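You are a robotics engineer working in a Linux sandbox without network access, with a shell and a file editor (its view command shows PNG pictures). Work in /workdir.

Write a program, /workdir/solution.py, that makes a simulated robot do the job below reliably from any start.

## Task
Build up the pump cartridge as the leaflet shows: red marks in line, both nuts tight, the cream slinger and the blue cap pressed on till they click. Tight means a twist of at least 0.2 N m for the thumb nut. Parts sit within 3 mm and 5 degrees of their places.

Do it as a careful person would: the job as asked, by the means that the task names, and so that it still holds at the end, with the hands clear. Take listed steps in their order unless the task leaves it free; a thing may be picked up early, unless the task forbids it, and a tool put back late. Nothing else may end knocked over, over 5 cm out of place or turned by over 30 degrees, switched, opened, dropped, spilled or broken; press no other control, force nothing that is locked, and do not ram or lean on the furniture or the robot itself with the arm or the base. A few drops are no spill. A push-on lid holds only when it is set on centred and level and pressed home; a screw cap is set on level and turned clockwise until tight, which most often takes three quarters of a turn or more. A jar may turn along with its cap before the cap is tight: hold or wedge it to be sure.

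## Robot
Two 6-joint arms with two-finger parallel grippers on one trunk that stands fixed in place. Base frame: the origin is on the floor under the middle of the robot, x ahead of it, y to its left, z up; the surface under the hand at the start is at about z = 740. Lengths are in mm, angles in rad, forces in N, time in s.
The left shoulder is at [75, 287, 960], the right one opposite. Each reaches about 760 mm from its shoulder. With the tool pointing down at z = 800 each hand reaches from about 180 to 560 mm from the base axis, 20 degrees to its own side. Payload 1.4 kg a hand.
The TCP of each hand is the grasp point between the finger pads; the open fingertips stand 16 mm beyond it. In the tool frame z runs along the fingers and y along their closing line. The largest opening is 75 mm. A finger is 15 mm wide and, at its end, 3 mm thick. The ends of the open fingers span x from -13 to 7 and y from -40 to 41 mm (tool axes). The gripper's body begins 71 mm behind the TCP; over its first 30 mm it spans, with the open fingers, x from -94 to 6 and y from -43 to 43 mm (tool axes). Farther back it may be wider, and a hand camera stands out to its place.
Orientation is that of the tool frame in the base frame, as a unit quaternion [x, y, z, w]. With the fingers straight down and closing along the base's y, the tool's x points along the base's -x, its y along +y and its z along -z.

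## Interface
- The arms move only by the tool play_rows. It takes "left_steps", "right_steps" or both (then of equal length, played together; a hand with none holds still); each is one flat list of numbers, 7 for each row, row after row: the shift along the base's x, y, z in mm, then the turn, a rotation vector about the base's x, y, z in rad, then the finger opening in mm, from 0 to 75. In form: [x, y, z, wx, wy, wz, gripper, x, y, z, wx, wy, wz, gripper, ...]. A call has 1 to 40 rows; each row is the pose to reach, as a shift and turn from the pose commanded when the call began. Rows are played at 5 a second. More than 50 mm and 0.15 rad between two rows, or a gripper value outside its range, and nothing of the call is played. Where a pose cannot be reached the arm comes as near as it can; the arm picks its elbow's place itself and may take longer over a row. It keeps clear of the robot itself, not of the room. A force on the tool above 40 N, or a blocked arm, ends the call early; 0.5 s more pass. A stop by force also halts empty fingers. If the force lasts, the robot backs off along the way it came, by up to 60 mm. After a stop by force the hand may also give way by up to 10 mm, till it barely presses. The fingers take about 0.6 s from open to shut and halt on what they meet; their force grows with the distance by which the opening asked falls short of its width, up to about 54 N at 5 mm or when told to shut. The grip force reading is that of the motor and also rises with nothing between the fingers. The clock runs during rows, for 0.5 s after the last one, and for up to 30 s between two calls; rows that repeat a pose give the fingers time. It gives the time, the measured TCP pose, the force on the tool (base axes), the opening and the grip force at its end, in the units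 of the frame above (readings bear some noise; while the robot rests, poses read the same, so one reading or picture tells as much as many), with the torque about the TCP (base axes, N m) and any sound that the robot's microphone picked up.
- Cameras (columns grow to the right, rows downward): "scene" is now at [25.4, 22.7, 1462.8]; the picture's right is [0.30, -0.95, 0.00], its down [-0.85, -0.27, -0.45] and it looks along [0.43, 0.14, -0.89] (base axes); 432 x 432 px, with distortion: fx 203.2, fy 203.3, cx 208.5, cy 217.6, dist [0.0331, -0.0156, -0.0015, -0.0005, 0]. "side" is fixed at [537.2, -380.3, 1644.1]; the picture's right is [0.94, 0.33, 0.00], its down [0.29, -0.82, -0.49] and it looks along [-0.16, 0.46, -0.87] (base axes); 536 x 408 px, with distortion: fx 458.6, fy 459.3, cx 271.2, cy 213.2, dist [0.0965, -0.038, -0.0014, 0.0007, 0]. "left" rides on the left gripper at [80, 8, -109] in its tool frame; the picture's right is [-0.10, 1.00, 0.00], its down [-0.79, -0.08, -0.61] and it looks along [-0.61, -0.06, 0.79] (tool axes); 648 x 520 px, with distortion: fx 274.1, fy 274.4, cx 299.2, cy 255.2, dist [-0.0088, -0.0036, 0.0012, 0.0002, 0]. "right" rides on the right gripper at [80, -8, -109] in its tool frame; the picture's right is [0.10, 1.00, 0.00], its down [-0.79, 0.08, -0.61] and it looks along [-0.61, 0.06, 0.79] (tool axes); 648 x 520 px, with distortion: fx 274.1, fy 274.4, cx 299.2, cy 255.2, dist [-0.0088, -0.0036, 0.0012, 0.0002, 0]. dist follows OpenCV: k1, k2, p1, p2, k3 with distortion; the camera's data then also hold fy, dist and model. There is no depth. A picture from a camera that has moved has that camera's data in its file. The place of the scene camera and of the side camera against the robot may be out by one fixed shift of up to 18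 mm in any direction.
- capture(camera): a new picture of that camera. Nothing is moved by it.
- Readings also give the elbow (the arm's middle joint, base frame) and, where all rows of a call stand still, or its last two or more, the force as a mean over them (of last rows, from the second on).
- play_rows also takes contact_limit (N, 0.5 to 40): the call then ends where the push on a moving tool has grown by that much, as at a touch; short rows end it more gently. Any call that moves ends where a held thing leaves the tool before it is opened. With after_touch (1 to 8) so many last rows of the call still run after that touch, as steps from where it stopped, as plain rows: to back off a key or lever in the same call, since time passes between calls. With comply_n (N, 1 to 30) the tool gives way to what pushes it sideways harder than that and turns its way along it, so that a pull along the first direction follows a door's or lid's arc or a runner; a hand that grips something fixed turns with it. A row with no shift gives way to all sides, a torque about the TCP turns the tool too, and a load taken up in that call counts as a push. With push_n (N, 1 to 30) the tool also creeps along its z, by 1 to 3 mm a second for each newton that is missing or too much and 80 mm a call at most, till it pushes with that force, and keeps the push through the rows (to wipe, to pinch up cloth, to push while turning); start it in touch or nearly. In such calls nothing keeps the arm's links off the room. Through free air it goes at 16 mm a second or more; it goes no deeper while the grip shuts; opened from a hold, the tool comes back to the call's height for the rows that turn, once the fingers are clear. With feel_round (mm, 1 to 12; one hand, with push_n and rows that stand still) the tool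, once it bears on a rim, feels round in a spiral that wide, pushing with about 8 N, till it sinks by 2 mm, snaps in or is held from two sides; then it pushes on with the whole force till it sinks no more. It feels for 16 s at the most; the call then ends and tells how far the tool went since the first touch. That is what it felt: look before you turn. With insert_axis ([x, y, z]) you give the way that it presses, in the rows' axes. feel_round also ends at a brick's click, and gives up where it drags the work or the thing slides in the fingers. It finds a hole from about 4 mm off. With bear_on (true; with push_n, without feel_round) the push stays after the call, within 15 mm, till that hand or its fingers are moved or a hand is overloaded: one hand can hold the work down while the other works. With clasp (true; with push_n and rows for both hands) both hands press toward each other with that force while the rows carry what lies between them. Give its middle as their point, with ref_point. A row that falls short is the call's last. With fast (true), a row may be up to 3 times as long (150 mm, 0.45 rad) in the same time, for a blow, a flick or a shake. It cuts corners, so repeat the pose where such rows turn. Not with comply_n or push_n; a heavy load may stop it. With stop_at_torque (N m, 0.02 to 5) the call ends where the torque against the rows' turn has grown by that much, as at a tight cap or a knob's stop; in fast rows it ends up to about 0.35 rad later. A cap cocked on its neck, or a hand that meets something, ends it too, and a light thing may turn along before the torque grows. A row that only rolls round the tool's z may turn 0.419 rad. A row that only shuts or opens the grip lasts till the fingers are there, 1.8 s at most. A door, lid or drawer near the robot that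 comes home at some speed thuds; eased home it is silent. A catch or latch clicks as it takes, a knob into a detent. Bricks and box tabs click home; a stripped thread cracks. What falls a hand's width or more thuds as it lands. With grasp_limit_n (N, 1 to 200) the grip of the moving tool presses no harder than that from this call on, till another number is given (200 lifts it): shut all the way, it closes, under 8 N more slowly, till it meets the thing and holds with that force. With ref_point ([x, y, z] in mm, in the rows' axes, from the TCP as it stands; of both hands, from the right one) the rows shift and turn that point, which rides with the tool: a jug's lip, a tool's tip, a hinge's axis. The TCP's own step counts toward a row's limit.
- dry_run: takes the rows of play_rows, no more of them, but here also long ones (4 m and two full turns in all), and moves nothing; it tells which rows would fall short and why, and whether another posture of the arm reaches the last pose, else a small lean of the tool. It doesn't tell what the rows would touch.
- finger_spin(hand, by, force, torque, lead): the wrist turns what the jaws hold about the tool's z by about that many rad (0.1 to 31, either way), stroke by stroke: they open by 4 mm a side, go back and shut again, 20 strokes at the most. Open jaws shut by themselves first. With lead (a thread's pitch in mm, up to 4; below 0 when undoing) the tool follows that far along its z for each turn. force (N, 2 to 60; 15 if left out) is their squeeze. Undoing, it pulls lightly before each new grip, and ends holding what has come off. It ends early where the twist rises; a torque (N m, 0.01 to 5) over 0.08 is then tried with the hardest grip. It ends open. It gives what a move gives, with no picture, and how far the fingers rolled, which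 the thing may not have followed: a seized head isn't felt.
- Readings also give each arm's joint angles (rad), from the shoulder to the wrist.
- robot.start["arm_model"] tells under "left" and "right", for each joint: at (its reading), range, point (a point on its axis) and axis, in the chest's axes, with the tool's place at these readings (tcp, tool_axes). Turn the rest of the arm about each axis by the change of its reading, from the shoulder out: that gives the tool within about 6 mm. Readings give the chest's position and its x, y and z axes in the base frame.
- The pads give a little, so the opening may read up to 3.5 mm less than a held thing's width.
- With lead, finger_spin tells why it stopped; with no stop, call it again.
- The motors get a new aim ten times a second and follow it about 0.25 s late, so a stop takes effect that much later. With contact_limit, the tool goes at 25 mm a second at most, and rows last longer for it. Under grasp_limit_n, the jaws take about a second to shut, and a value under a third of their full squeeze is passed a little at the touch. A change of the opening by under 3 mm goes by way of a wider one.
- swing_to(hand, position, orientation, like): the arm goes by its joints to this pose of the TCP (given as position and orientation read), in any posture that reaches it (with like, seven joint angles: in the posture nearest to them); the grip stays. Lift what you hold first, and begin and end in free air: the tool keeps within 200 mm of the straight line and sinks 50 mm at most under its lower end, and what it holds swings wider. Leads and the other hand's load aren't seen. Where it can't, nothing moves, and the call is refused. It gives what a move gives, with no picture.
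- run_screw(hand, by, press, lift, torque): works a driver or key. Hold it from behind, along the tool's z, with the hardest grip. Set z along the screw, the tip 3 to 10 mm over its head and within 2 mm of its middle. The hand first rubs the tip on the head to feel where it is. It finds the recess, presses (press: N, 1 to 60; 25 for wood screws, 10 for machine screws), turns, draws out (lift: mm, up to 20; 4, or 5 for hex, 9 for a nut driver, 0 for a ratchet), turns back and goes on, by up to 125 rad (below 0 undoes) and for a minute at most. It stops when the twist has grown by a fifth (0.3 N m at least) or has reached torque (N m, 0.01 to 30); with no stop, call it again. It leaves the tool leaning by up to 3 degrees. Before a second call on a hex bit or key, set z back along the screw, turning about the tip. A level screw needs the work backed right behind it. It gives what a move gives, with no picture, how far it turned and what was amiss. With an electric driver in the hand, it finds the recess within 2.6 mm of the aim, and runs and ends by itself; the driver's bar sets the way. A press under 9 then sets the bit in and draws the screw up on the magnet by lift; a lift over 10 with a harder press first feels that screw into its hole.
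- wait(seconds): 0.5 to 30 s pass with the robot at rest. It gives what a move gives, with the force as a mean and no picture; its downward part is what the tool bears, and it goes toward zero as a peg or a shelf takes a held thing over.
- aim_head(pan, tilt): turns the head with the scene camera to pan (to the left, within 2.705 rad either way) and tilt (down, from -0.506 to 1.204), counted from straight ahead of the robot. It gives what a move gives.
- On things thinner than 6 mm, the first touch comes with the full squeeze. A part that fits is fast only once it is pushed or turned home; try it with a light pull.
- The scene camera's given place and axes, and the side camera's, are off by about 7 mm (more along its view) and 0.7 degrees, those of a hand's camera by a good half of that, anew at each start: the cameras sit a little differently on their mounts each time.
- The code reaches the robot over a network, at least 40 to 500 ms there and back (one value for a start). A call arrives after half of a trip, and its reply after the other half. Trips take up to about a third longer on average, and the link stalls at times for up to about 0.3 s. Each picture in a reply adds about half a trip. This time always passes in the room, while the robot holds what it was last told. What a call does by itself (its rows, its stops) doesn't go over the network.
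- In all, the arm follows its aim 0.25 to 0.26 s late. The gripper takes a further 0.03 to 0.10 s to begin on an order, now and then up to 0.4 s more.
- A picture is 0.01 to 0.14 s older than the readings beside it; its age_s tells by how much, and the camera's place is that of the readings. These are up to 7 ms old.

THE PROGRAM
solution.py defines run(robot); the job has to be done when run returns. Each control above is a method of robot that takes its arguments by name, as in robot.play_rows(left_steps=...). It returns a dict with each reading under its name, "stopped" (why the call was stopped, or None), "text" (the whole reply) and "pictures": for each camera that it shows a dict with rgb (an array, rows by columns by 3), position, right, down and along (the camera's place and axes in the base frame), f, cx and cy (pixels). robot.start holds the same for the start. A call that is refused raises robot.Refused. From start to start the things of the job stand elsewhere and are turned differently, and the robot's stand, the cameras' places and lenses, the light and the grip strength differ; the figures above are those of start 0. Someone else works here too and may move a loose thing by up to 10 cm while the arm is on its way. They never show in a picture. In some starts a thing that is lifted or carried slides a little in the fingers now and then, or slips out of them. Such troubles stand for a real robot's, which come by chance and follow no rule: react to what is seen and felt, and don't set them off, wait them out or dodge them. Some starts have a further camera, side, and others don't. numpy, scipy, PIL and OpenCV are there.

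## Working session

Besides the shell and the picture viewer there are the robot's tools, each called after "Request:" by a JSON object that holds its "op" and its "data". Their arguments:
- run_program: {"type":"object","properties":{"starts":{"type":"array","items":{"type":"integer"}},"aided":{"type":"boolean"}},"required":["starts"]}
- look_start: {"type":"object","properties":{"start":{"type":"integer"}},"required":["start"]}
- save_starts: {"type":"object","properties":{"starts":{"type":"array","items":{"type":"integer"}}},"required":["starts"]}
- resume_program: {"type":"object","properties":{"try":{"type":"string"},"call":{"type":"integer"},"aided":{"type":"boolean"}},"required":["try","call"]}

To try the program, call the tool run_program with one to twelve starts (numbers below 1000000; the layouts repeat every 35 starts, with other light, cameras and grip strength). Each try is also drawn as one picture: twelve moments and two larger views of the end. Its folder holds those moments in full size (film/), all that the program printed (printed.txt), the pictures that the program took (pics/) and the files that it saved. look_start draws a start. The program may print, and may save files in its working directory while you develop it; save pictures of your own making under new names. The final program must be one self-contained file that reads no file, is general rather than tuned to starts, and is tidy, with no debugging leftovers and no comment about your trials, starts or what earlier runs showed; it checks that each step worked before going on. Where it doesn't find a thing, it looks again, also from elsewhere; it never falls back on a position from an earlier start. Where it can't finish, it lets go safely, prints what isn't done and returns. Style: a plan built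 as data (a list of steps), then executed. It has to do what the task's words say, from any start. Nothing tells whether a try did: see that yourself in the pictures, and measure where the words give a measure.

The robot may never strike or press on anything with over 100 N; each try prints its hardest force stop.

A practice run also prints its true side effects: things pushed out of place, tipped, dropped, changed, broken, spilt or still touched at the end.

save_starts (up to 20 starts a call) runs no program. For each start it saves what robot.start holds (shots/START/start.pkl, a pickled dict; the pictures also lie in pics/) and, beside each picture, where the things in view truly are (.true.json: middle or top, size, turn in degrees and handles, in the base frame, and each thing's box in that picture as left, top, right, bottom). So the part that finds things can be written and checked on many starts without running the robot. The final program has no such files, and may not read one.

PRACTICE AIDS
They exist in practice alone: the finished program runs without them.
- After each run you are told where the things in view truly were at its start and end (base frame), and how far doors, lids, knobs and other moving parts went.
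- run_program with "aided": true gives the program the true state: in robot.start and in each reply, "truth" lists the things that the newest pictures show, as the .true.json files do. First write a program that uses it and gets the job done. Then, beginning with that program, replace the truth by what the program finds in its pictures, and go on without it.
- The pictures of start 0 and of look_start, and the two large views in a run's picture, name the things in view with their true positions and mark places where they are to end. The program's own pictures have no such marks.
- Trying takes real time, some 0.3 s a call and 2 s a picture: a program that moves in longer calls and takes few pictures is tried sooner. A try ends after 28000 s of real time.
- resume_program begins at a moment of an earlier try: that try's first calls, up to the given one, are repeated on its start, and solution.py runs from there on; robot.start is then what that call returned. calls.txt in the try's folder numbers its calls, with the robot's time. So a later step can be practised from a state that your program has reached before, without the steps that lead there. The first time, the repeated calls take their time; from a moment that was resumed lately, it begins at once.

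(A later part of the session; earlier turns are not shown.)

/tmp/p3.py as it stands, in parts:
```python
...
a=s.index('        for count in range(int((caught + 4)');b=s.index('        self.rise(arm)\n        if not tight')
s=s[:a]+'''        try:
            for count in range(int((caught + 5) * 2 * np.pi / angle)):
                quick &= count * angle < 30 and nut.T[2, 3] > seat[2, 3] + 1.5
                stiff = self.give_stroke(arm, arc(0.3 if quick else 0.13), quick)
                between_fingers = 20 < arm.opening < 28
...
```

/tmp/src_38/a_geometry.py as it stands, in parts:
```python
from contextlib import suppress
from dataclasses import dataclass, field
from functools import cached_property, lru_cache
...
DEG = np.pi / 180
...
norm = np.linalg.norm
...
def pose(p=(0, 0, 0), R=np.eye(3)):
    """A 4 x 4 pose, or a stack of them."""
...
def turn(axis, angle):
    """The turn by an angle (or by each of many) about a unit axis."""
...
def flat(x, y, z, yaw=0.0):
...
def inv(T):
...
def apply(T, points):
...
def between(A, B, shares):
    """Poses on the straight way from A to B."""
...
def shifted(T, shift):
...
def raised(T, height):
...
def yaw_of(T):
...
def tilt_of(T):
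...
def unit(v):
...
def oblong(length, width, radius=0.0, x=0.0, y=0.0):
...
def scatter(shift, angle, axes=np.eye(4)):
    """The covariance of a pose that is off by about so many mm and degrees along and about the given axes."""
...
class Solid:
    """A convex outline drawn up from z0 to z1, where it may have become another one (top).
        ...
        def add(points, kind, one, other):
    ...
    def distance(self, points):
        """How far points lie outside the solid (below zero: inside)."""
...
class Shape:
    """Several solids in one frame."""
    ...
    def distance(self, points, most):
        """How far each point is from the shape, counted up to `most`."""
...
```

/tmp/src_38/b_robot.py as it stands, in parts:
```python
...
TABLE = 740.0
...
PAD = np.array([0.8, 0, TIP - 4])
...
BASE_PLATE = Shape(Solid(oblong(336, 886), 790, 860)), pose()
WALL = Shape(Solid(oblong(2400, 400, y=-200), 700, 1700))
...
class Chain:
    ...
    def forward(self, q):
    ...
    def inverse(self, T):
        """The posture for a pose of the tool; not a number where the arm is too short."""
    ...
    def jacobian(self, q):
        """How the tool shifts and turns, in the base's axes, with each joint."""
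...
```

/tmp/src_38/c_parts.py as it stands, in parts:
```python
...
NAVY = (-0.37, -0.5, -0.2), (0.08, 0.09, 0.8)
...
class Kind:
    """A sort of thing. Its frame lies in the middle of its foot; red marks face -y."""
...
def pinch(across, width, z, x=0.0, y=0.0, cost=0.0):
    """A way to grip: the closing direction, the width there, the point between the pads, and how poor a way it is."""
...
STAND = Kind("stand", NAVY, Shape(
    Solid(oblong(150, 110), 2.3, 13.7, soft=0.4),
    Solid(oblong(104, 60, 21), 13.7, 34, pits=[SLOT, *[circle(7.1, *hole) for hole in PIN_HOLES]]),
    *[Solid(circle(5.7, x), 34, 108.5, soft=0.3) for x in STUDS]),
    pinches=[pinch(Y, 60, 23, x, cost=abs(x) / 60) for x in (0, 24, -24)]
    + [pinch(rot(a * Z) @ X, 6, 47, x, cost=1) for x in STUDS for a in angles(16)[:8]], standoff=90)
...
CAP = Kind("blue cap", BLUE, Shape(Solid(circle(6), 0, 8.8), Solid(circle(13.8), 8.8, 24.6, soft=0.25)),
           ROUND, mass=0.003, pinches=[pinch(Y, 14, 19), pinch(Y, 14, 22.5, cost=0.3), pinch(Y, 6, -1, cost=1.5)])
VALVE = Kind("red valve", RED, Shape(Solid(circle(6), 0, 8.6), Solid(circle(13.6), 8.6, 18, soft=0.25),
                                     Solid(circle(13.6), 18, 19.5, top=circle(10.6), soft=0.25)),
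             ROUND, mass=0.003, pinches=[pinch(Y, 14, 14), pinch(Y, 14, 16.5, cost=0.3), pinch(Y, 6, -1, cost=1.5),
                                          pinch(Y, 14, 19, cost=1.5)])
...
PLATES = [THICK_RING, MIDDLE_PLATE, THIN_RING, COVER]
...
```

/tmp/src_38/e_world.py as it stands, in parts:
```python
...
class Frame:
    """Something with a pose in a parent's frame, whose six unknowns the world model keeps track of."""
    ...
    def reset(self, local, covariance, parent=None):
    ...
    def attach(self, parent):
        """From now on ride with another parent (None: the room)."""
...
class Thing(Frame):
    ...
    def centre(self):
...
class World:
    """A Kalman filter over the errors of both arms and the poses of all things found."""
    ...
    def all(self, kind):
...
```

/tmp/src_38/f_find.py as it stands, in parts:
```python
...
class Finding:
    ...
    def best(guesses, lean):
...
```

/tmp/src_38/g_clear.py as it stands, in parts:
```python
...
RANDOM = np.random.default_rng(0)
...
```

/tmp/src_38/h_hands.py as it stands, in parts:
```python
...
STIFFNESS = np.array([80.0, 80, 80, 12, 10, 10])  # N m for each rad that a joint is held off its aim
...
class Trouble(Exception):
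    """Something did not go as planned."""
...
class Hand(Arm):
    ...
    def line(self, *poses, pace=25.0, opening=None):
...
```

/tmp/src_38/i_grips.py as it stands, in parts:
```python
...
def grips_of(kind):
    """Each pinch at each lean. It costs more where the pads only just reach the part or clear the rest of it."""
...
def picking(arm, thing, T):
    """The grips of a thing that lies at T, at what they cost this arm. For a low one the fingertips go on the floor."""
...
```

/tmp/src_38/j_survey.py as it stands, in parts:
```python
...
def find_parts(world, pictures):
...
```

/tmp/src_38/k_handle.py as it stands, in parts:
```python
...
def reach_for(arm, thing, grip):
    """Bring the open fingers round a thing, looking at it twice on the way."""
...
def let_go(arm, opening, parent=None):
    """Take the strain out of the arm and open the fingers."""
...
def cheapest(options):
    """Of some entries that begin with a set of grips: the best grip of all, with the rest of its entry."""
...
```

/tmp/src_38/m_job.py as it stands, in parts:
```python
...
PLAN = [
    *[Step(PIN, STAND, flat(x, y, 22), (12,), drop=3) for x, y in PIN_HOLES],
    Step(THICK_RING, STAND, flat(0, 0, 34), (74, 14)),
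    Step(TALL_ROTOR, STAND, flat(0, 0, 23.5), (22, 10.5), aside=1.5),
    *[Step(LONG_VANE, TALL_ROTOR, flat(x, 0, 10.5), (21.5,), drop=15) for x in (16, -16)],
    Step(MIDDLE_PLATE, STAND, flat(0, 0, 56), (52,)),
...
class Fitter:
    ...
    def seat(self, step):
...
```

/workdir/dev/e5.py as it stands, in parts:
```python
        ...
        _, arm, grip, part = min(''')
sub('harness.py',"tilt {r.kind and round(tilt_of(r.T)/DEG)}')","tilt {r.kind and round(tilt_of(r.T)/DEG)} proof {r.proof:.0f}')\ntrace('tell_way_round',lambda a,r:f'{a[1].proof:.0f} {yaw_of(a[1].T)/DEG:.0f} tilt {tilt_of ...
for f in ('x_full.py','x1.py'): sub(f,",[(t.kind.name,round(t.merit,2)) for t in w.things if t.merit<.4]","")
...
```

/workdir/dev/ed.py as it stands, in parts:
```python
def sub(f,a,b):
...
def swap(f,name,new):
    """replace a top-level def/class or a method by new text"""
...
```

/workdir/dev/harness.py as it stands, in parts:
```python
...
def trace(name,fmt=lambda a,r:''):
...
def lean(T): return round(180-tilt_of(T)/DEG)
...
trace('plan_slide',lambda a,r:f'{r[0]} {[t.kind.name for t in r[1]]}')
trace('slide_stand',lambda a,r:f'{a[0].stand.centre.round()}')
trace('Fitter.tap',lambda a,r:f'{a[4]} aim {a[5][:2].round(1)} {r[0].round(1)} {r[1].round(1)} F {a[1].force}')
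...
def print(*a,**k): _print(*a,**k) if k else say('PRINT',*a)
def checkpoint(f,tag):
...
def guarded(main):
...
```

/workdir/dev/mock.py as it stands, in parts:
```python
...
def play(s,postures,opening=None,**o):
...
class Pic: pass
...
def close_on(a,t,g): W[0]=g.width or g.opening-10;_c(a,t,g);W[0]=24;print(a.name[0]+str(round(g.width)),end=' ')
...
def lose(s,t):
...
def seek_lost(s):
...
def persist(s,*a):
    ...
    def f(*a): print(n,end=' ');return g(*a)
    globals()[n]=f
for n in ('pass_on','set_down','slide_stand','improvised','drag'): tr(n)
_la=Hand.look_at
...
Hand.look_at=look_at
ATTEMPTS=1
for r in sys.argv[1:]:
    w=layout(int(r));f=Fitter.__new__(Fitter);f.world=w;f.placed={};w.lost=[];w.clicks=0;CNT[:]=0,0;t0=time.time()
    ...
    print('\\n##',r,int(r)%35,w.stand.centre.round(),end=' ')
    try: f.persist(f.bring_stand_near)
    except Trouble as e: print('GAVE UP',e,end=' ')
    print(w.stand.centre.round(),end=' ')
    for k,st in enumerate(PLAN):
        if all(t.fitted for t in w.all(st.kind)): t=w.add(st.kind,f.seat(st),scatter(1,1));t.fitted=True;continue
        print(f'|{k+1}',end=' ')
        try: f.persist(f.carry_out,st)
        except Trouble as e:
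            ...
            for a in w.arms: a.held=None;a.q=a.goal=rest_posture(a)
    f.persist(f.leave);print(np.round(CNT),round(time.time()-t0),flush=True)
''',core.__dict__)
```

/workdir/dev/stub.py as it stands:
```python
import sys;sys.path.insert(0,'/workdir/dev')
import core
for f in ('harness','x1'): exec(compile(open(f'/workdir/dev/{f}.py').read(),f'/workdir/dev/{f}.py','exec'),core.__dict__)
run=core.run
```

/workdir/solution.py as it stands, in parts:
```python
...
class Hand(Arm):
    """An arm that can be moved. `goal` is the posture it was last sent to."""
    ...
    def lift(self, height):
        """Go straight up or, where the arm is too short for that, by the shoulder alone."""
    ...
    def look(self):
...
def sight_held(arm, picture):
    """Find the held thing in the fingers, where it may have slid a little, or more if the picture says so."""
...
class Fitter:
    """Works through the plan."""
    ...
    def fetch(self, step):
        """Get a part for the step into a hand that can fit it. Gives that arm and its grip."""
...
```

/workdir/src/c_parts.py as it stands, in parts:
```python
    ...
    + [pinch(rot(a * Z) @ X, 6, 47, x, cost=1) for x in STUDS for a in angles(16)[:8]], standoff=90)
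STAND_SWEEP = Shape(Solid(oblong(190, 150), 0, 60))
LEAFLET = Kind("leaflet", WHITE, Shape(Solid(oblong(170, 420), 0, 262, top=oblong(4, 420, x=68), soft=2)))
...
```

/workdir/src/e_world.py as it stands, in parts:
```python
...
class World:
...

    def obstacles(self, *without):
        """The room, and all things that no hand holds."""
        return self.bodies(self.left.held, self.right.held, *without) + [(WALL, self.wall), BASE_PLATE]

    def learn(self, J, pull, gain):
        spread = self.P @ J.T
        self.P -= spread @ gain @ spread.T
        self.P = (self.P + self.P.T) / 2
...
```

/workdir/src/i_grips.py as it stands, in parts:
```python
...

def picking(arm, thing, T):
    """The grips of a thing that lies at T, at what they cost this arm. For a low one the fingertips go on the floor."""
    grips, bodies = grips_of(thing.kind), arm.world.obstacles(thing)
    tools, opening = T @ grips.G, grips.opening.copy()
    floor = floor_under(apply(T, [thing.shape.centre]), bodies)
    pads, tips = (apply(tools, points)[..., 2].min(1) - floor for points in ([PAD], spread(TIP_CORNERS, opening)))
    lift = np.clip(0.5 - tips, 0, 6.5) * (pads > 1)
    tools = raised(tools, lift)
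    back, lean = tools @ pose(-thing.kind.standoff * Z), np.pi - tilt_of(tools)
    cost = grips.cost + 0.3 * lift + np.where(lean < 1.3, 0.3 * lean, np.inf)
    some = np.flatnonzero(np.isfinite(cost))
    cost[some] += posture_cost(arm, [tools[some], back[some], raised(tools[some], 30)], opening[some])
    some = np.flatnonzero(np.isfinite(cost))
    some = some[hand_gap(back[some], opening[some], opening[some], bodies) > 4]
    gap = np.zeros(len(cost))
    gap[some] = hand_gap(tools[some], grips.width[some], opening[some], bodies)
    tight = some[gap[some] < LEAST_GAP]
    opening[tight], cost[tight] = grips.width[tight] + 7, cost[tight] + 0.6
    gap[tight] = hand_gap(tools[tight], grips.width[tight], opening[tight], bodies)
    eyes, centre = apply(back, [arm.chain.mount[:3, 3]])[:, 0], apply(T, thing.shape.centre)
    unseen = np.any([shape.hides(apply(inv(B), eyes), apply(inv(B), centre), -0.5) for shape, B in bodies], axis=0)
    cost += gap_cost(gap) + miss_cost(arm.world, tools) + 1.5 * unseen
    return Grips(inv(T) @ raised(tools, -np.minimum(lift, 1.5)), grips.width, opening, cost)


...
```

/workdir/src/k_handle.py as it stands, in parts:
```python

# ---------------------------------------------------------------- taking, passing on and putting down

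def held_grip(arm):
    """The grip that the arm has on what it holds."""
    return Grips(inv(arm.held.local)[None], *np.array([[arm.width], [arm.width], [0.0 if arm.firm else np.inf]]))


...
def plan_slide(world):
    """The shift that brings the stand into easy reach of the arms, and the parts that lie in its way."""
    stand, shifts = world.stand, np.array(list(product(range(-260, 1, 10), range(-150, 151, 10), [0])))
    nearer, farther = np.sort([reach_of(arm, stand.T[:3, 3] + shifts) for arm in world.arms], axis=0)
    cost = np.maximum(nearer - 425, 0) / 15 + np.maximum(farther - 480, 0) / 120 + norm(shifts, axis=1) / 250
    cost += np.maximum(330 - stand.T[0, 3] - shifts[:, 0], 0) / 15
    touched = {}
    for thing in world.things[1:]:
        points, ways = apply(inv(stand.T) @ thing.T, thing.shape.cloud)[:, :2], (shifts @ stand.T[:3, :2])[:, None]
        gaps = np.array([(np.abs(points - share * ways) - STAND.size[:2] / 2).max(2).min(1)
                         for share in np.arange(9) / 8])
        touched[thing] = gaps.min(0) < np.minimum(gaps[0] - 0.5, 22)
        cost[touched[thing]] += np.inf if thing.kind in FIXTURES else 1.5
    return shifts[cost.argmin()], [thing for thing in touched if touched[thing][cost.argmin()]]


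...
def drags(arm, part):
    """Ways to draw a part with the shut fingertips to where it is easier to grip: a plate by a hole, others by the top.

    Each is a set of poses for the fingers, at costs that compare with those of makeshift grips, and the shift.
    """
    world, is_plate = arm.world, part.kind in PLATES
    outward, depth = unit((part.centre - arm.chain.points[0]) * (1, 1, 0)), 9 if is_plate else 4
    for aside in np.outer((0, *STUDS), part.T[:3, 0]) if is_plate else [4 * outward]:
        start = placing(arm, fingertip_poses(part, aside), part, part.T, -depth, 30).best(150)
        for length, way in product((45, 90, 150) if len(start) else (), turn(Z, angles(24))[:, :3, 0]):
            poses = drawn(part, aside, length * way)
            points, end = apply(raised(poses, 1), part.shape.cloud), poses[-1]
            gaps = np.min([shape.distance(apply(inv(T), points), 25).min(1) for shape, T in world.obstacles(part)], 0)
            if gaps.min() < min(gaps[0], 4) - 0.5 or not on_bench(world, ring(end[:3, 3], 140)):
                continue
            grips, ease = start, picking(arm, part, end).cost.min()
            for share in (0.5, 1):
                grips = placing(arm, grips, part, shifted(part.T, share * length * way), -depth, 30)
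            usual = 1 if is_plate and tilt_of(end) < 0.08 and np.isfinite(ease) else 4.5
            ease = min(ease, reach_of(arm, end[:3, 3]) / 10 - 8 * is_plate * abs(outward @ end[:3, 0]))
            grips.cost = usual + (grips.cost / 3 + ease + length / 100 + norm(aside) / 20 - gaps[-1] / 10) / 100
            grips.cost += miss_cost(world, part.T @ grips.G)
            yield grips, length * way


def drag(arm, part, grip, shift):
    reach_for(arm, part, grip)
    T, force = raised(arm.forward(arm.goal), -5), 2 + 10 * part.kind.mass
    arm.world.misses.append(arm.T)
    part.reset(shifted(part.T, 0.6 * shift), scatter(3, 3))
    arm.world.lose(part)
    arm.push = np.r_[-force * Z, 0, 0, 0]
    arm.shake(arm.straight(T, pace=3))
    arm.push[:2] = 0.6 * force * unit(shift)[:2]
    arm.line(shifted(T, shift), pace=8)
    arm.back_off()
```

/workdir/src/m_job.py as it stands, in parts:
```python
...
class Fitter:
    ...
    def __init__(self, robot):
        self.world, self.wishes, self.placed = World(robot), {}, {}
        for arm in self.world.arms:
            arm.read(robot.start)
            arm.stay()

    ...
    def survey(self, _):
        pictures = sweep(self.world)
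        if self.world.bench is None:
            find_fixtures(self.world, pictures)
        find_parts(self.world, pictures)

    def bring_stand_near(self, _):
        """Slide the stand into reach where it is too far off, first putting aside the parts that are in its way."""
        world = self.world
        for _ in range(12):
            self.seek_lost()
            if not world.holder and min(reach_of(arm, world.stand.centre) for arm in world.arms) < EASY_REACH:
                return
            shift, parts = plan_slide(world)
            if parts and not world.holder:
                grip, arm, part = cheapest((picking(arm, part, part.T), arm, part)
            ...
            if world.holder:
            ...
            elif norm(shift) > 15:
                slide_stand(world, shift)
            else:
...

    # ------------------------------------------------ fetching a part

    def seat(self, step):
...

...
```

```bash
cd /workdir/dev; ./lf 037_start251 80 112 | cut -c1-220; ./lf 037_start286 76 112 | cut -c1-220; python cl.py 037_start251 88-96;  python cl.py 037_start286 83-91; ls ../runs/037_start251/d/*.jpg | tail -25 | xargs -n1 basename | tr '\n' ' '; cat show.py | head -20
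```

```text
 81 identify [785 -132.5 749] red valve 0.55 tilt 180 proof 0 
 87 identify [785 -135 749] red valve 0.55 tilt 180 proof 0 
 87 seek red valve [(([783, -134, 750]), 180)] true [([785, -130, 750], 10, 180)] [3.1s]
 87 choose_grip red valve at [783 -134 760] cost inf 
 87 improvised red valve 
 89 see r red valve q=0.53 n=197 d=179 [1.4 1.3 -0.8 0 -0.1 0.9]
 91 see r red valve q=0.57 n=200 d=156 [0.1 -0.3 -1.2 0 -0.1 0.4]
 95 drag red valve cost 4.54 at [-2 1 -4] lean 58 shift [-45 -78 0] 
 101 identify [777.5 -147.5 749] red valve 0.52 tilt 89 proof 0 
 107 identify [782.5 -145 749] red valve 0.46 tilt 91 proof 0 
 107 seek red valve [(([783, -150, 747]), 91)] true [([782, -146, 747], -22, 90)] [3.0s]
 107 choose_grip red valve at [779 -159 747] cost 8.64 right w=6.0 lean=60 [2.3s]
 109 see r red valve q=0.61 n=184 d=186 [0.1 1.4 -1.6 -1 -0.1 0]
 111 see r red valve q=0.57 n=163 d=164 [-0.5 0.6 0.1 0.2 -0.1 0]

 76 identify [782.5 -132.5 749] red valve 0.62 tilt 180 proof 0 
 82 identify [785 -132.5 749] red valve 0.56 tilt 180 proof 0 
 82 seek red valve [(([786, -133, 750]), 180)] true [([785, -133, 750], 11, 180)] [2.7s]
 82 choose_grip red valve at [786 -133 760] cost inf 
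 82 improvised red valve inf open 13 lean 61 at [9 15 -12] across [0.4 -0.4 0.8] [2.7s]
 84 see r red valve q=0.60 n=182 d=191 [3.9 0.6 0.2 0.1 0 1.4]
 86 see r red valve q=0.67 n=195 d=171 [0.1 0.3 -0.8 0 -0.1 -0.2]
 90 drag red valve cost 4.54 at [-2 1 -4] lean 58 shift [-45 -78 0] 
 96 identify [780 -142.5 749] red valve 0.50 tilt 90 proof 0 
 102 identify [777.5 -145 749] red valve 0.50 tilt 91 proof 0 
 102 seek red valve [(([780, -148, 747]), 91)] true [([783, -148, 747], -19, 90)] [3.1s]
 102 choose_grip red valve at [777 -157 747] cost 7.68 right w=6.0 lean=55 [2.0s]
 104 see r red valve q=0.48 n=165 d=188 [-2.3 2.2 1.9 3.1 3.6 0]
 106 see r red valve q=0.44 n=184 d=166 [-0.2 0 0.5 1.2 0.6 0.2]
 108 before 108 [765.85 -154.2 761.07] 54 [0.56 -0.16 0.81] [0.2 1.48 0.67 0.07 1.81 1.88] [8.1 1.8 -3.1] [([786, -149, 747], -18, 90)]
 110 after 110 0.0 [([804, -154, 747], 164, 90)]
 111 close_on TROUBLE the fingers, 0.0 mm apart, missed the red valve
 111 PRINT trying again: the fingers, 0.0 mm apart, missed the red valve

88 r d 0.0 0.0 0.0 yaw 0.00 | lead 0.6 -0.3 0.8 -0.000 F 1 -0 0 Mz 0.00 lean 60
90 r d 21.6 0.6 -14.3 yaw -0.02 | lead 1.1 0.3 2.0 -0.002 F -0 -0 -0 Mz 0.04 lean 60
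92 r d 38.1 0.8 -21.9 yaw -0.02 | lead 0.2 -0.4 1.6 -0.002 F 2 -1 -1 Mz -0.02 lean 60
93 r d 39.2 0.7 -23.5 yaw -0.02 | lead -11.7 -2.9 -27.7 0.002 F 2 -1 1 Mz -0.03 lean 61
94 r d -13.6 -79.9 -41.6 yaw -0.03 | lead -5.0 -7.3 -9.6 -0.013 F -1 1 2 Mz -0.07 lean 58
95 r d -13.4 -78.6 -3.1 yaw -0.03 | lead 0.5 -1.2 3.1 -0.003 F 4 0 -2 Mz 0.02 lean 58
96 r d -5.0 -58.6 61.9 yaw 1.32 | lead -0.4 1.1 -2.9 0.005 F -4 -1 0 Mz -0.02 lean 51
83 r d 0.0 0.0 0.0 yaw 0.00 | lead 1.4 -0.3 2.0 -0.003 F -3 0 -0 Mz 0.02 lean 60
85 r d 20.6 0.5 -11.7 yaw -0.03 | lead 0.8 0.0 1.5 -0.003 F 1 0 0 Mz 0.02 lean 59
87 r d 37.0 0.5 -16.7 yaw -0.03 | lead -0.0 -0.3 -1.8 -0.001 F -3 -0 0 Mz -0.01 lean 60
88 r d 38.8 -1.0 -21.2 yaw -0.03 | lead -12.7 -1.3 -30.3 0.006 F 6 1 1 Mz -0.03 lean 61
89 r d -14.0 -78.3 -39.0 yaw -0.03 | lead -6.5 -9.0 -12.7 -0.014 F 8 1 -3 Mz -0.01 lean 58
90 r d -13.8 -76.8 -3.4 yaw -0.03 | lead 0.6 -1.4 3.7 -0.004 F 1 1 -0 Mz -0.02 lean 58
91 r d -6.5 -115.5 50.2 yaw 0.91 | lead 2.1 0.8 7.6 0.006 F -1 -2 0 Mz -0.03 lean 63
0105.jpg 0107.jpg 0109.jpg 0111.jpg 0113.jpg 0115.jpg 0120.jpg 0122.jpg 0124.jpg 0126.jpg 0128.jpg 0130.jpg 0132.jpg 0134.jpg 0137.jpg 0139.jpg 0144.jpg 0146.jpg 0148.jpg 0150.jpg 0152.jpg 0154.jpg 0156.jpg 0158.jpg 0160.jpg """show.py run n1 n2 ... [-b box] [-s scale] [-f] : dumps with overlays"""
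from core import *
import argparse
a=argparse.ArgumentParser();a.add_argument('run');a.add_argument('n',type=int,nargs='+');a.add_argument('-b',type=int,default=0);a.add_argument('-s',type=float,default=1);a.add_argument('-c',type=int,default=3);a.add_argument('-r',action='store_true');a.add_argument('-p',type=float,nargs=3);a=a.parse_args()
ims=[]
for n in a.n:
    p=dump(a.run,n);th,name,c=p.things,p.name,p.c
    B=[] if a.r else [(KINDS[k].shape,T) for k,T in th if k!='leaflet' and apply(inv(p.T),T[:3,3])[2]>10 and (p.shows(p.pixels(T[:3,3]),-200))]
    im=draw(p,B,a.s,(a.p or c) if a.b else None,a.b);cv2.putText(im,f'{n} {name}',(4,14),0,.5,(0,255,255),1);ims.append(im)
while len(ims)%a.c and len(ims)>a.c: ims.append(ims[0]*0)
cv2.imwrite('/workdir/v/a.png',np.vstack([np.hstack(ims[i:i+a.c]) for i in range(0,len(ims),a.c)]))
```

```bash
cd /workdir/dev; cat > /tmp/fix.py <<'EOF'
import sys; sys.path.insert(0,'/workdir/dev')
from ed import *
sub('a','import dataclass, field','import dataclass, field, replace')
sub('c','''STAND_SWEEP =''','''LOADED_STAND = Kind("loaded stand", NAVY, Shape(STAND.shape.solids[0], Solid(oblong(108, 61, 21), 13.7, 118)),
                    pinches=[pinch(Y, 61, z, x, cost=abs(x) / 60 + z / 50) for x in (0, 24, -24) for z in (23, 45)])
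STAND_SWEEP =''')
swap('e','World.obstacles','''
    def obstacles(self, *without):
        """The room, and all things but those that a hand holds, those named and those that are fitted to them."""
        without = [thing for thing in (self.left.held, self.right.held, *without) if thing]
        riders = [thing for thing in self.things if thing.parent in without]
        return self.bodies(*without, *riders) + [(WALL, self.wall), BASE_PLATE]
''')
sub('i','''def picking(arm, thing, T):''','''def picking(arm, thing, T, grips=None):''')
sub('i','''    grips, bodies = grips_of(thing.kind), arm.world.obstacles(thing)
''','''    grips, bodies = grips_of(thing.kind) if grips is None else grips, arm.world.obstacles(thing)
''')
swap('k','slide_stand','''
def slide_stand(arm, grip, goal):
    """Slide the stand to a pose, a little at a time and with as much force as that turns out to need."""
    stand, force = arm.world.stand, 10.0

    def distance_to(T):
        return norm(apply(T - stand.T, stand.shape.solids[0].corners)[..., :2], axis=-1).mean(-1)

    reach_for(arm, stand, grip)
    close_on(arm, stand, grip)
    path = between(stand.T, goal, np.linspace(0, 1, int(distance_to(goal) / 5) + 2))
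    way, reached = (goal - stand.T)[:3, 3] / (distance_to(goal) + 1), 0
    try:
        for _ in range(len(path) // 2 + 10):
            if reached < len(path) - 1:
                arm.push = np.r_[force * way, 0, 0, 0]
                arm.play([arm.inverse(path[:reached + 4][-1] @ inv(stand.local))] * 3)
                before, reached = reached, distance_to(path).argmin()
                force = np.clip(force + 3 - (reached - before), 0, HARDEST_SLIDE)
    finally:
        let_go(arm, grip.opening)
        stand.reset(flat(*stand.T[:2, 3], TABLE, yaw_of(stand.T)), scatter((8, 8, 0.1), (0.02, 0.02, 4)))
        arm.world.lose(stand)
    arm.line(arm.T @ pose(-STAND.standoff * Z), pace=12)


def draw_stand(world, shift):
    """Slide the bare stand by its block or, a short way at a time as it may swing round, by a stud."""
    stand = world.stand
    options = [(picking(arm, stand, stand.T), arm) for arm in world.arms]
    for grips, arm in options:
        grips.cost += picking(arm, stand, shifted(stand.T, shift)).cost
    grip, arm = cheapest(options)
    slide_stand(arm, grip, shifted(stand.T, shift if grip.width > 10 else unit(shift) * min(norm(shift), 70)))


def misplacement(T, home):
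    """How far a pose, or each of many, is from home, as a share of the 50 mm and 30 degrees allowed."""
    away = inv(home) @ T
    angle = np.arctan2(away[..., 1, 0], away[..., 0, 0])
    return norm([norm(away[..., :2, 3], axis=-1) / 50, angle / (30 * DEG)], 4, axis=0)


def ways_home(arm, home):
    """Slides that take the loaded stand nearer to its home: each a set of grips, the arm and the pose to slide to."""
    stand, bodies = arm.world.stand, arm.world.obstacles(arm.world.stand)
    start = picking(arm, stand, stand.T, grips_of(LOADED_STAND)).best(200)
    jacobians = arm.chain.jacobian(arm.inverse(stand.T @ start.G))
    for step in between(stand.T, home, RANDOM.uniform(0.1, 1, 60)) if len(start) else ():
        goal = step @ flat(*RANDOM.normal(0, 12, 2), 0, RANDOM.normal(0, 0.2))
        path, gain = between(stand.T, goal, np.linspace(0, 1, 7)), np.diff(misplacement([goal, stand.T], home))[0]
        points = apply(path, stand.shape.cloud)
        gaps = np.min([shape.distance(apply(inv(T), points), 25).min(1) for shape, T in bodies], 0)
        if gain > 0.25 and gaps.min() > min(gaps[0], 12) - 1:
            grips = picking(arm, stand, goal, picking(arm, stand, path[3], start))
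            grips.cost += 0.3 * norm(unit((goal - stand.T)[:3, 3]) @ jacobians[:, :3] / STIFFNESS, axis=1) - 4 * gain
            yield grips, arm, goal
''')
sub('k','''# ---------------------------------------------------------------- taking, passing on and putting down

''','''# ---------------------------------------------------------------- taking, passing on and putting down

HARDEST_SLIDE = 32.0  # N


''')
sub('m','slide_stand(world, shift)','draw_stand(world, shift)')
sub('m','''        self.world, self.wishes, self.placed = World(robot), {}, {}
''','''        self.world, self.wishes, self.placed, self.home = World(robot), {}, {}, None
''')
sub('m','''        find_parts(self.world, pictures)

''','''        find_parts(self.world, pictures)
        self.home = Frame(self.world, pose(), scatter(0, 0), self.world.stand)
        self.home.attach(None)

''')
sub('m','''    # ------------------------------------------------ fetching a part
''','''    def put_stand_back(self, _):
        """Slide the stand back to where it stood, if it has been drawn far from there."""
        for _ in range(5):
            self.seek_lost()
            if misplacement(self.world.stand.T, self.home.T) < 0.85:
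                return
            grip, arm, goal = cheapest(way for arm in self.world.arms for way in ways_home(arm, self.home.T))
            slide_stand(arm, grip, goal)
        raise Trouble("the stand does not come to its place")

    # ------------------------------------------------ fetching a part
''')
sub('k','''    cost += np.maximum(330 - stand.T[0, 3] - shifts[:, 0], 0) / 15
''','''    cost += np.maximum(330 - stand.T[0, 3] - shifts[:, 0], 0) / 15 + 1.2 * (norm(shifts, axis=1) > 37)
''')
sub('k','''    world, is_plate = arm.world, part.kind in PLATES
''','''    world, is_plate, topples = arm.world, part.kind in PLATES, part.kind in (CAP, VALVE) and tilt_of(part.T) < 0.3
''')
sub('k','else [4 * outward]:','else [(TOPPLE if topples else 4) * outward]:')
sub('k','usual = 1 if is_plate and tilt_of','usual = 1 if topples or is_plate and tilt_of')
sub('k','''    reach_for(arm, part, grip)
    T, force = raised(arm.forward(arm.goal), -5), 2''','''    reach_for(arm, part, replace(grip, G=inv(part.T) @ raised(part.T @ grip.G, 5)))
    T, force = raised(arm.forward(arm.goal), -10), 2''')
sub('k','HARDEST_SLIDE = 32.0  # N\n','HARDEST_SLIDE = 32.0  # N\nTOPPLE = 9\n')
sub('harness.py',"trace('slide_stand',lambda a,r:f'{a[0].stand.centre.round()}')","trace('slide_stand',lambda a,r:f'{a[0].name} w {a[1].width} at {apply(a[1].G,PAD).round()} lean {lean(a[2]@a[1].G)} goal {a[2][:2,3].round()} {yaw_of(a[2])/DEG:.0f} got {a[0].world.stand.centre.round()}')")
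sub('mock.py',"    try: f.persist(f.bring_stand_near)","    f.home=Frame(w,w.stand.T,scatter(0,0))\n    try: f.persist(f.bring_stand_near)")
sub('mock.py',"    for k,st in enumerate(PLAN):\n","""    for k,st in enumerate(PLAN):
        if os.environ.get('SKIP'):
            t=([t for t in w.all(st.kind) if not t.fitted] or [w.add(st.kind,f.seat(st),scatter(1,1))])[0];t.reset(inv(w.stand.T)@f.seat(st),scatter(1,1),w.stand);t.fitted=True;continue
""")
sub('mock.py',"    f.persist(f.leave);","""    if os.environ.get('SKIP') and STUD: w.stand.local=w.stand.local@turn(Z,.6*STUD[0]);STUD.clear()
    try: f.persist(f.put_stand_back)
    except Trouble as e: print('GAVE UP',e,end=' ')
    print('mis',round(misplacement(w.stand.T,f.home.T),2),end=' ')
    f.persist(f.leave);""")
sub('mock.py',"ATTEMPTS=1\n","""ATTEMPTS=1;STUD=[]
_ss=slide_stand
def slide_stand(a,g,goal):
    if g.width<10 and not STUD: STUD.append(np.sign(np.cross(a.world.stand.T[:3,:3]@apply(g.G,PAD),(goal-a.world.stand.T)[:3,3])[2]))
    _ss(a,g,goal);print(f'lean {180-tilt_of(goal@g.G)/DEG:.0f} z{apply(g.G,PAD)[2]:.0f}',goal[:2,3].round(),round(yaw_of(goal)/DEG),end=' ')
""")
EOF
python /tmp/fix.py; grep -n "def apply" -A4 ../src/a_geometry.py;  grep -n "def yaw_of" -A3 ../src/a_geometry.py; export SKIP=1; (timeout 560 python mock.py 1 3 4 7 9 11 5 10 12 > /tmp/m1.txt 2>&1 &) ; timeout 560 python mock.py 14 15 18 19 31 34 21 27 16 > /tmp/m2.txt 2>&1; sleep 15; cat /tmp/m1.txt /tmp/m2.txt | sed 's/pass_on/P/g;s/set_down/S/g;s/slide_stand/>>/g' | grep . | cut -c1-600
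```

```text
51:def apply(T, points):
52-    shift = T[:3, 3] if T.ndim == 2 else T[..., None, :3, 3]
53-    return np.asarray(points) @ np.swapaxes(T[..., :3, :3], -1, -2) + shift
54-
55-
91:def yaw_of(T):
92-    return np.arctan2(T[1, 0] - T[0, 1], T[0, 0] + T[1, 1])
93-
94-
## 1 1 [566. 100. 795.] l4 S >> l6 lean 15 z47 [498.  84.] -78 >> l60 lean 50 z23 [428.  74.] -78 [428.  74. 795.] >> l61 lean 56 z45 [566.  99.] -74 mis 0.12 [ 54. 136.] 18
## 3 3 [561. 158. 795.] l60 S >> l60 lean 30 z23 [451. 198.] -71 [451. 198. 795.] >> l61 lean 38 z45 [554. 147.] -77 mis 0.28 [ 43. 107.] 12
## 4 4 [603. 111. 795.] l14 S l4 S >> r60 lean 49 z23 [343. 121.] 68 [343. 121. 795.] >> r61 lean 51 z45 [593. 115.] 74 mis 0.23 [ 74. 173.] 17
## 7 7 [631.  74. 795.] l60 S >> l6 lean 37 z47 [561.  77.] -101 >> r60 lean 50 z23 [351.  87.] -101 [351.  87. 795.] >> r61 lean 60 z45 [632.  61.] -104 mis 0.26 [ 73. 161.] 18
## 9 9 [524.  35. 795.] >> l6 lean 15 z47 [454.  40.] 15 >> l6 lean 0 z47 [424.  50.] 15 [424.  50. 795.] >> r61 lean 45 z23 [466.  41.] -22 >> r61 lean 60 z45 [520.  35.] 11 mis 0.13 [ 46. 125.] 15
## 11 11 [558. 165. 795.] l4 S >> l6 lean 0 z47 [489. 174.] 171 [489. 174. 795.] >> l61 lean 60 z45 [549. 169.] 179 mis 0.28 [ 36. 102.] 12
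## 5 5 [524. 233. 795.] >> l60 lean 50 z23 [504. 243.] 178 [504. 243. 795.] mis 0.45 [11. 30.] 4
## 10 10 [526. 184. 795.] l60 S >> l60 lean 37 z23 [446. 144.] -83 [446. 144. 795.] >> l61 lean 45 z23 [533. 183.] -82 mis 0.15 [ 40. 102.] 11
## 12 12 [498.  97. 795.] >> r60 lean 30 z23 [408.  77.] -15 [408.  77. 795.] >> r61 lean 37 z45 [481.  96.] -21 mis 0.35 [32. 78.] 7
## 14 14 [616.  75. 795.] l24 S >> l6 lean 22 z47 [546.  72.] 178 >> l6 lean 8 z47 [476.  72.] 178 >> l6 lean 0 z47 [406.  72.] 178 [406.  72. 795.] >> l61 lean 49 z45 [622.  84.] -178 mis 0.21 [ 71. 176.] 23
## 15 15 [611. 284. 795.] l60 S l60 S >> l6 lean 15 z47 [541. 276.] 8 >> l6 lean 0 z47 [472. 265.] 8 [472. 265. 795.] >> l61 lean 55 z45 [616. 285.] 1 mis 0.21 [ 65. 174.] 18
## 18 18 [594. 178. 795.] >> l60 lean 30 z23 [494. 198.] -134 [494. 198. 795.] >> l61 lean 52 z45 [594. 178.] -134 mis 0.01 [30. 71.] 7
## 19 19 [566. 117. 795.] l60 S >> l60 lean 30 z23 [376.  67.] 52 [376.  67. 795.] >> r61 lean 57 z45 [562. 115.] 51 mis 0.08 [ 54. 134.] 14
## 31 31 [606. 229. 795.] l60 S >> l6 lean 15 z47 [536. 229.] -8 >> l6 lean 0 z47 [466. 229.] -8 [466. 229. 795.] >> l61 lean 56 z45 [604. 222.] -11 mis 0.16 [ 54. 133.] 17
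## 34 34 [524.  68. 795.] l14 S >> l60 lean 50 z23 [434.  88.] 126 [434.  88. 795.] >> l61 lean 60 z45 [510.  70.] 123 mis 0.29 [39. 97.] 11
## 21 21 [517. 111. 795.] l24 S >> l6 lean 0 z47 [460.  71.] -2 >> l6 lean 0 z47 [430.  71.] -2 [430.  71. 795.] >> l61 lean 60 z45 [510. 111.] 1 mis 0.14 [ 47. 124.] 16
## 27 27 [515. 203. 795.] >> l60 lean 30 z23 [485. 223.] 107 [485. 223. 795.] mis 0.72 [12. 33.] 4
## 16 16 [520. 303. 795.] >> l60 lean 30 z23 [520. 283.] 78 [520. 283. 795.] mis 0.4 [11. 32.] 7
```

```bash
cd /workdir/dev; cat > x3.py <<'EOF'
ATTEMPTS=4;LIMIT[0]=2200
def main(robot):
    global TOPPLE
    f=Fitter(robot);w=f.world;S=int(os.getcwd().split('start')[-1])
    f.persist(f.survey);say('found',len(w.things));checkpoint(f,'survey')
    if S%35==6:
        TOPPLE=(9,5,13)[S//35%3];say('TOPPLE',TOPPLE)
        for s in PLAN[:-1]:
            t=w.add(s.kind,f.seat(s),scatter(1,1));t.fitted=True;w.things.insert(1,w.things.pop())
        _sh=Hand.shake
        def shake(s,*a):
            _sh(s,*a)
            if s.T[0,3]>720: say('shaken',s.look().n,s.T[:3,3],s.force,ab(VALVE))
        Hand.shake=shake
        def get(attempt):
            f.wishes={};return f.fetch(PLAN[-1])
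        a,g=f.persist(get);a.lift(30);sight_held(a,a.look());say('GOT',a.name,a.opening,round(tilt_of(a.held.T)/DEG),ab(VALVE));return
    f.persist(f.bring_stand_near);checkpoint(f,'stand')
    for k,st in enumerate(PLAN):
        if st.kind.mass>.1 and time.time()-T0<1600:
            try: f.persist(f.carry_out,st)
            except Trouble as e: say('GAVE UP',st.kind.name,e);f.persist(f.leave);break
            checkpoint(f,f'{k+1} {st.kind.name}')
    say('HOME',f.home.T[:2,3],yaw_of(f.home.T)/DEG)
    f.persist(f.put_stand_back);checkpoint(f,'back');f.persist(f.leave)
run=guarded(main)
EOF
sed 's/x1/x3/' stub.py > ../solution.py
```

```text
(no output)
```

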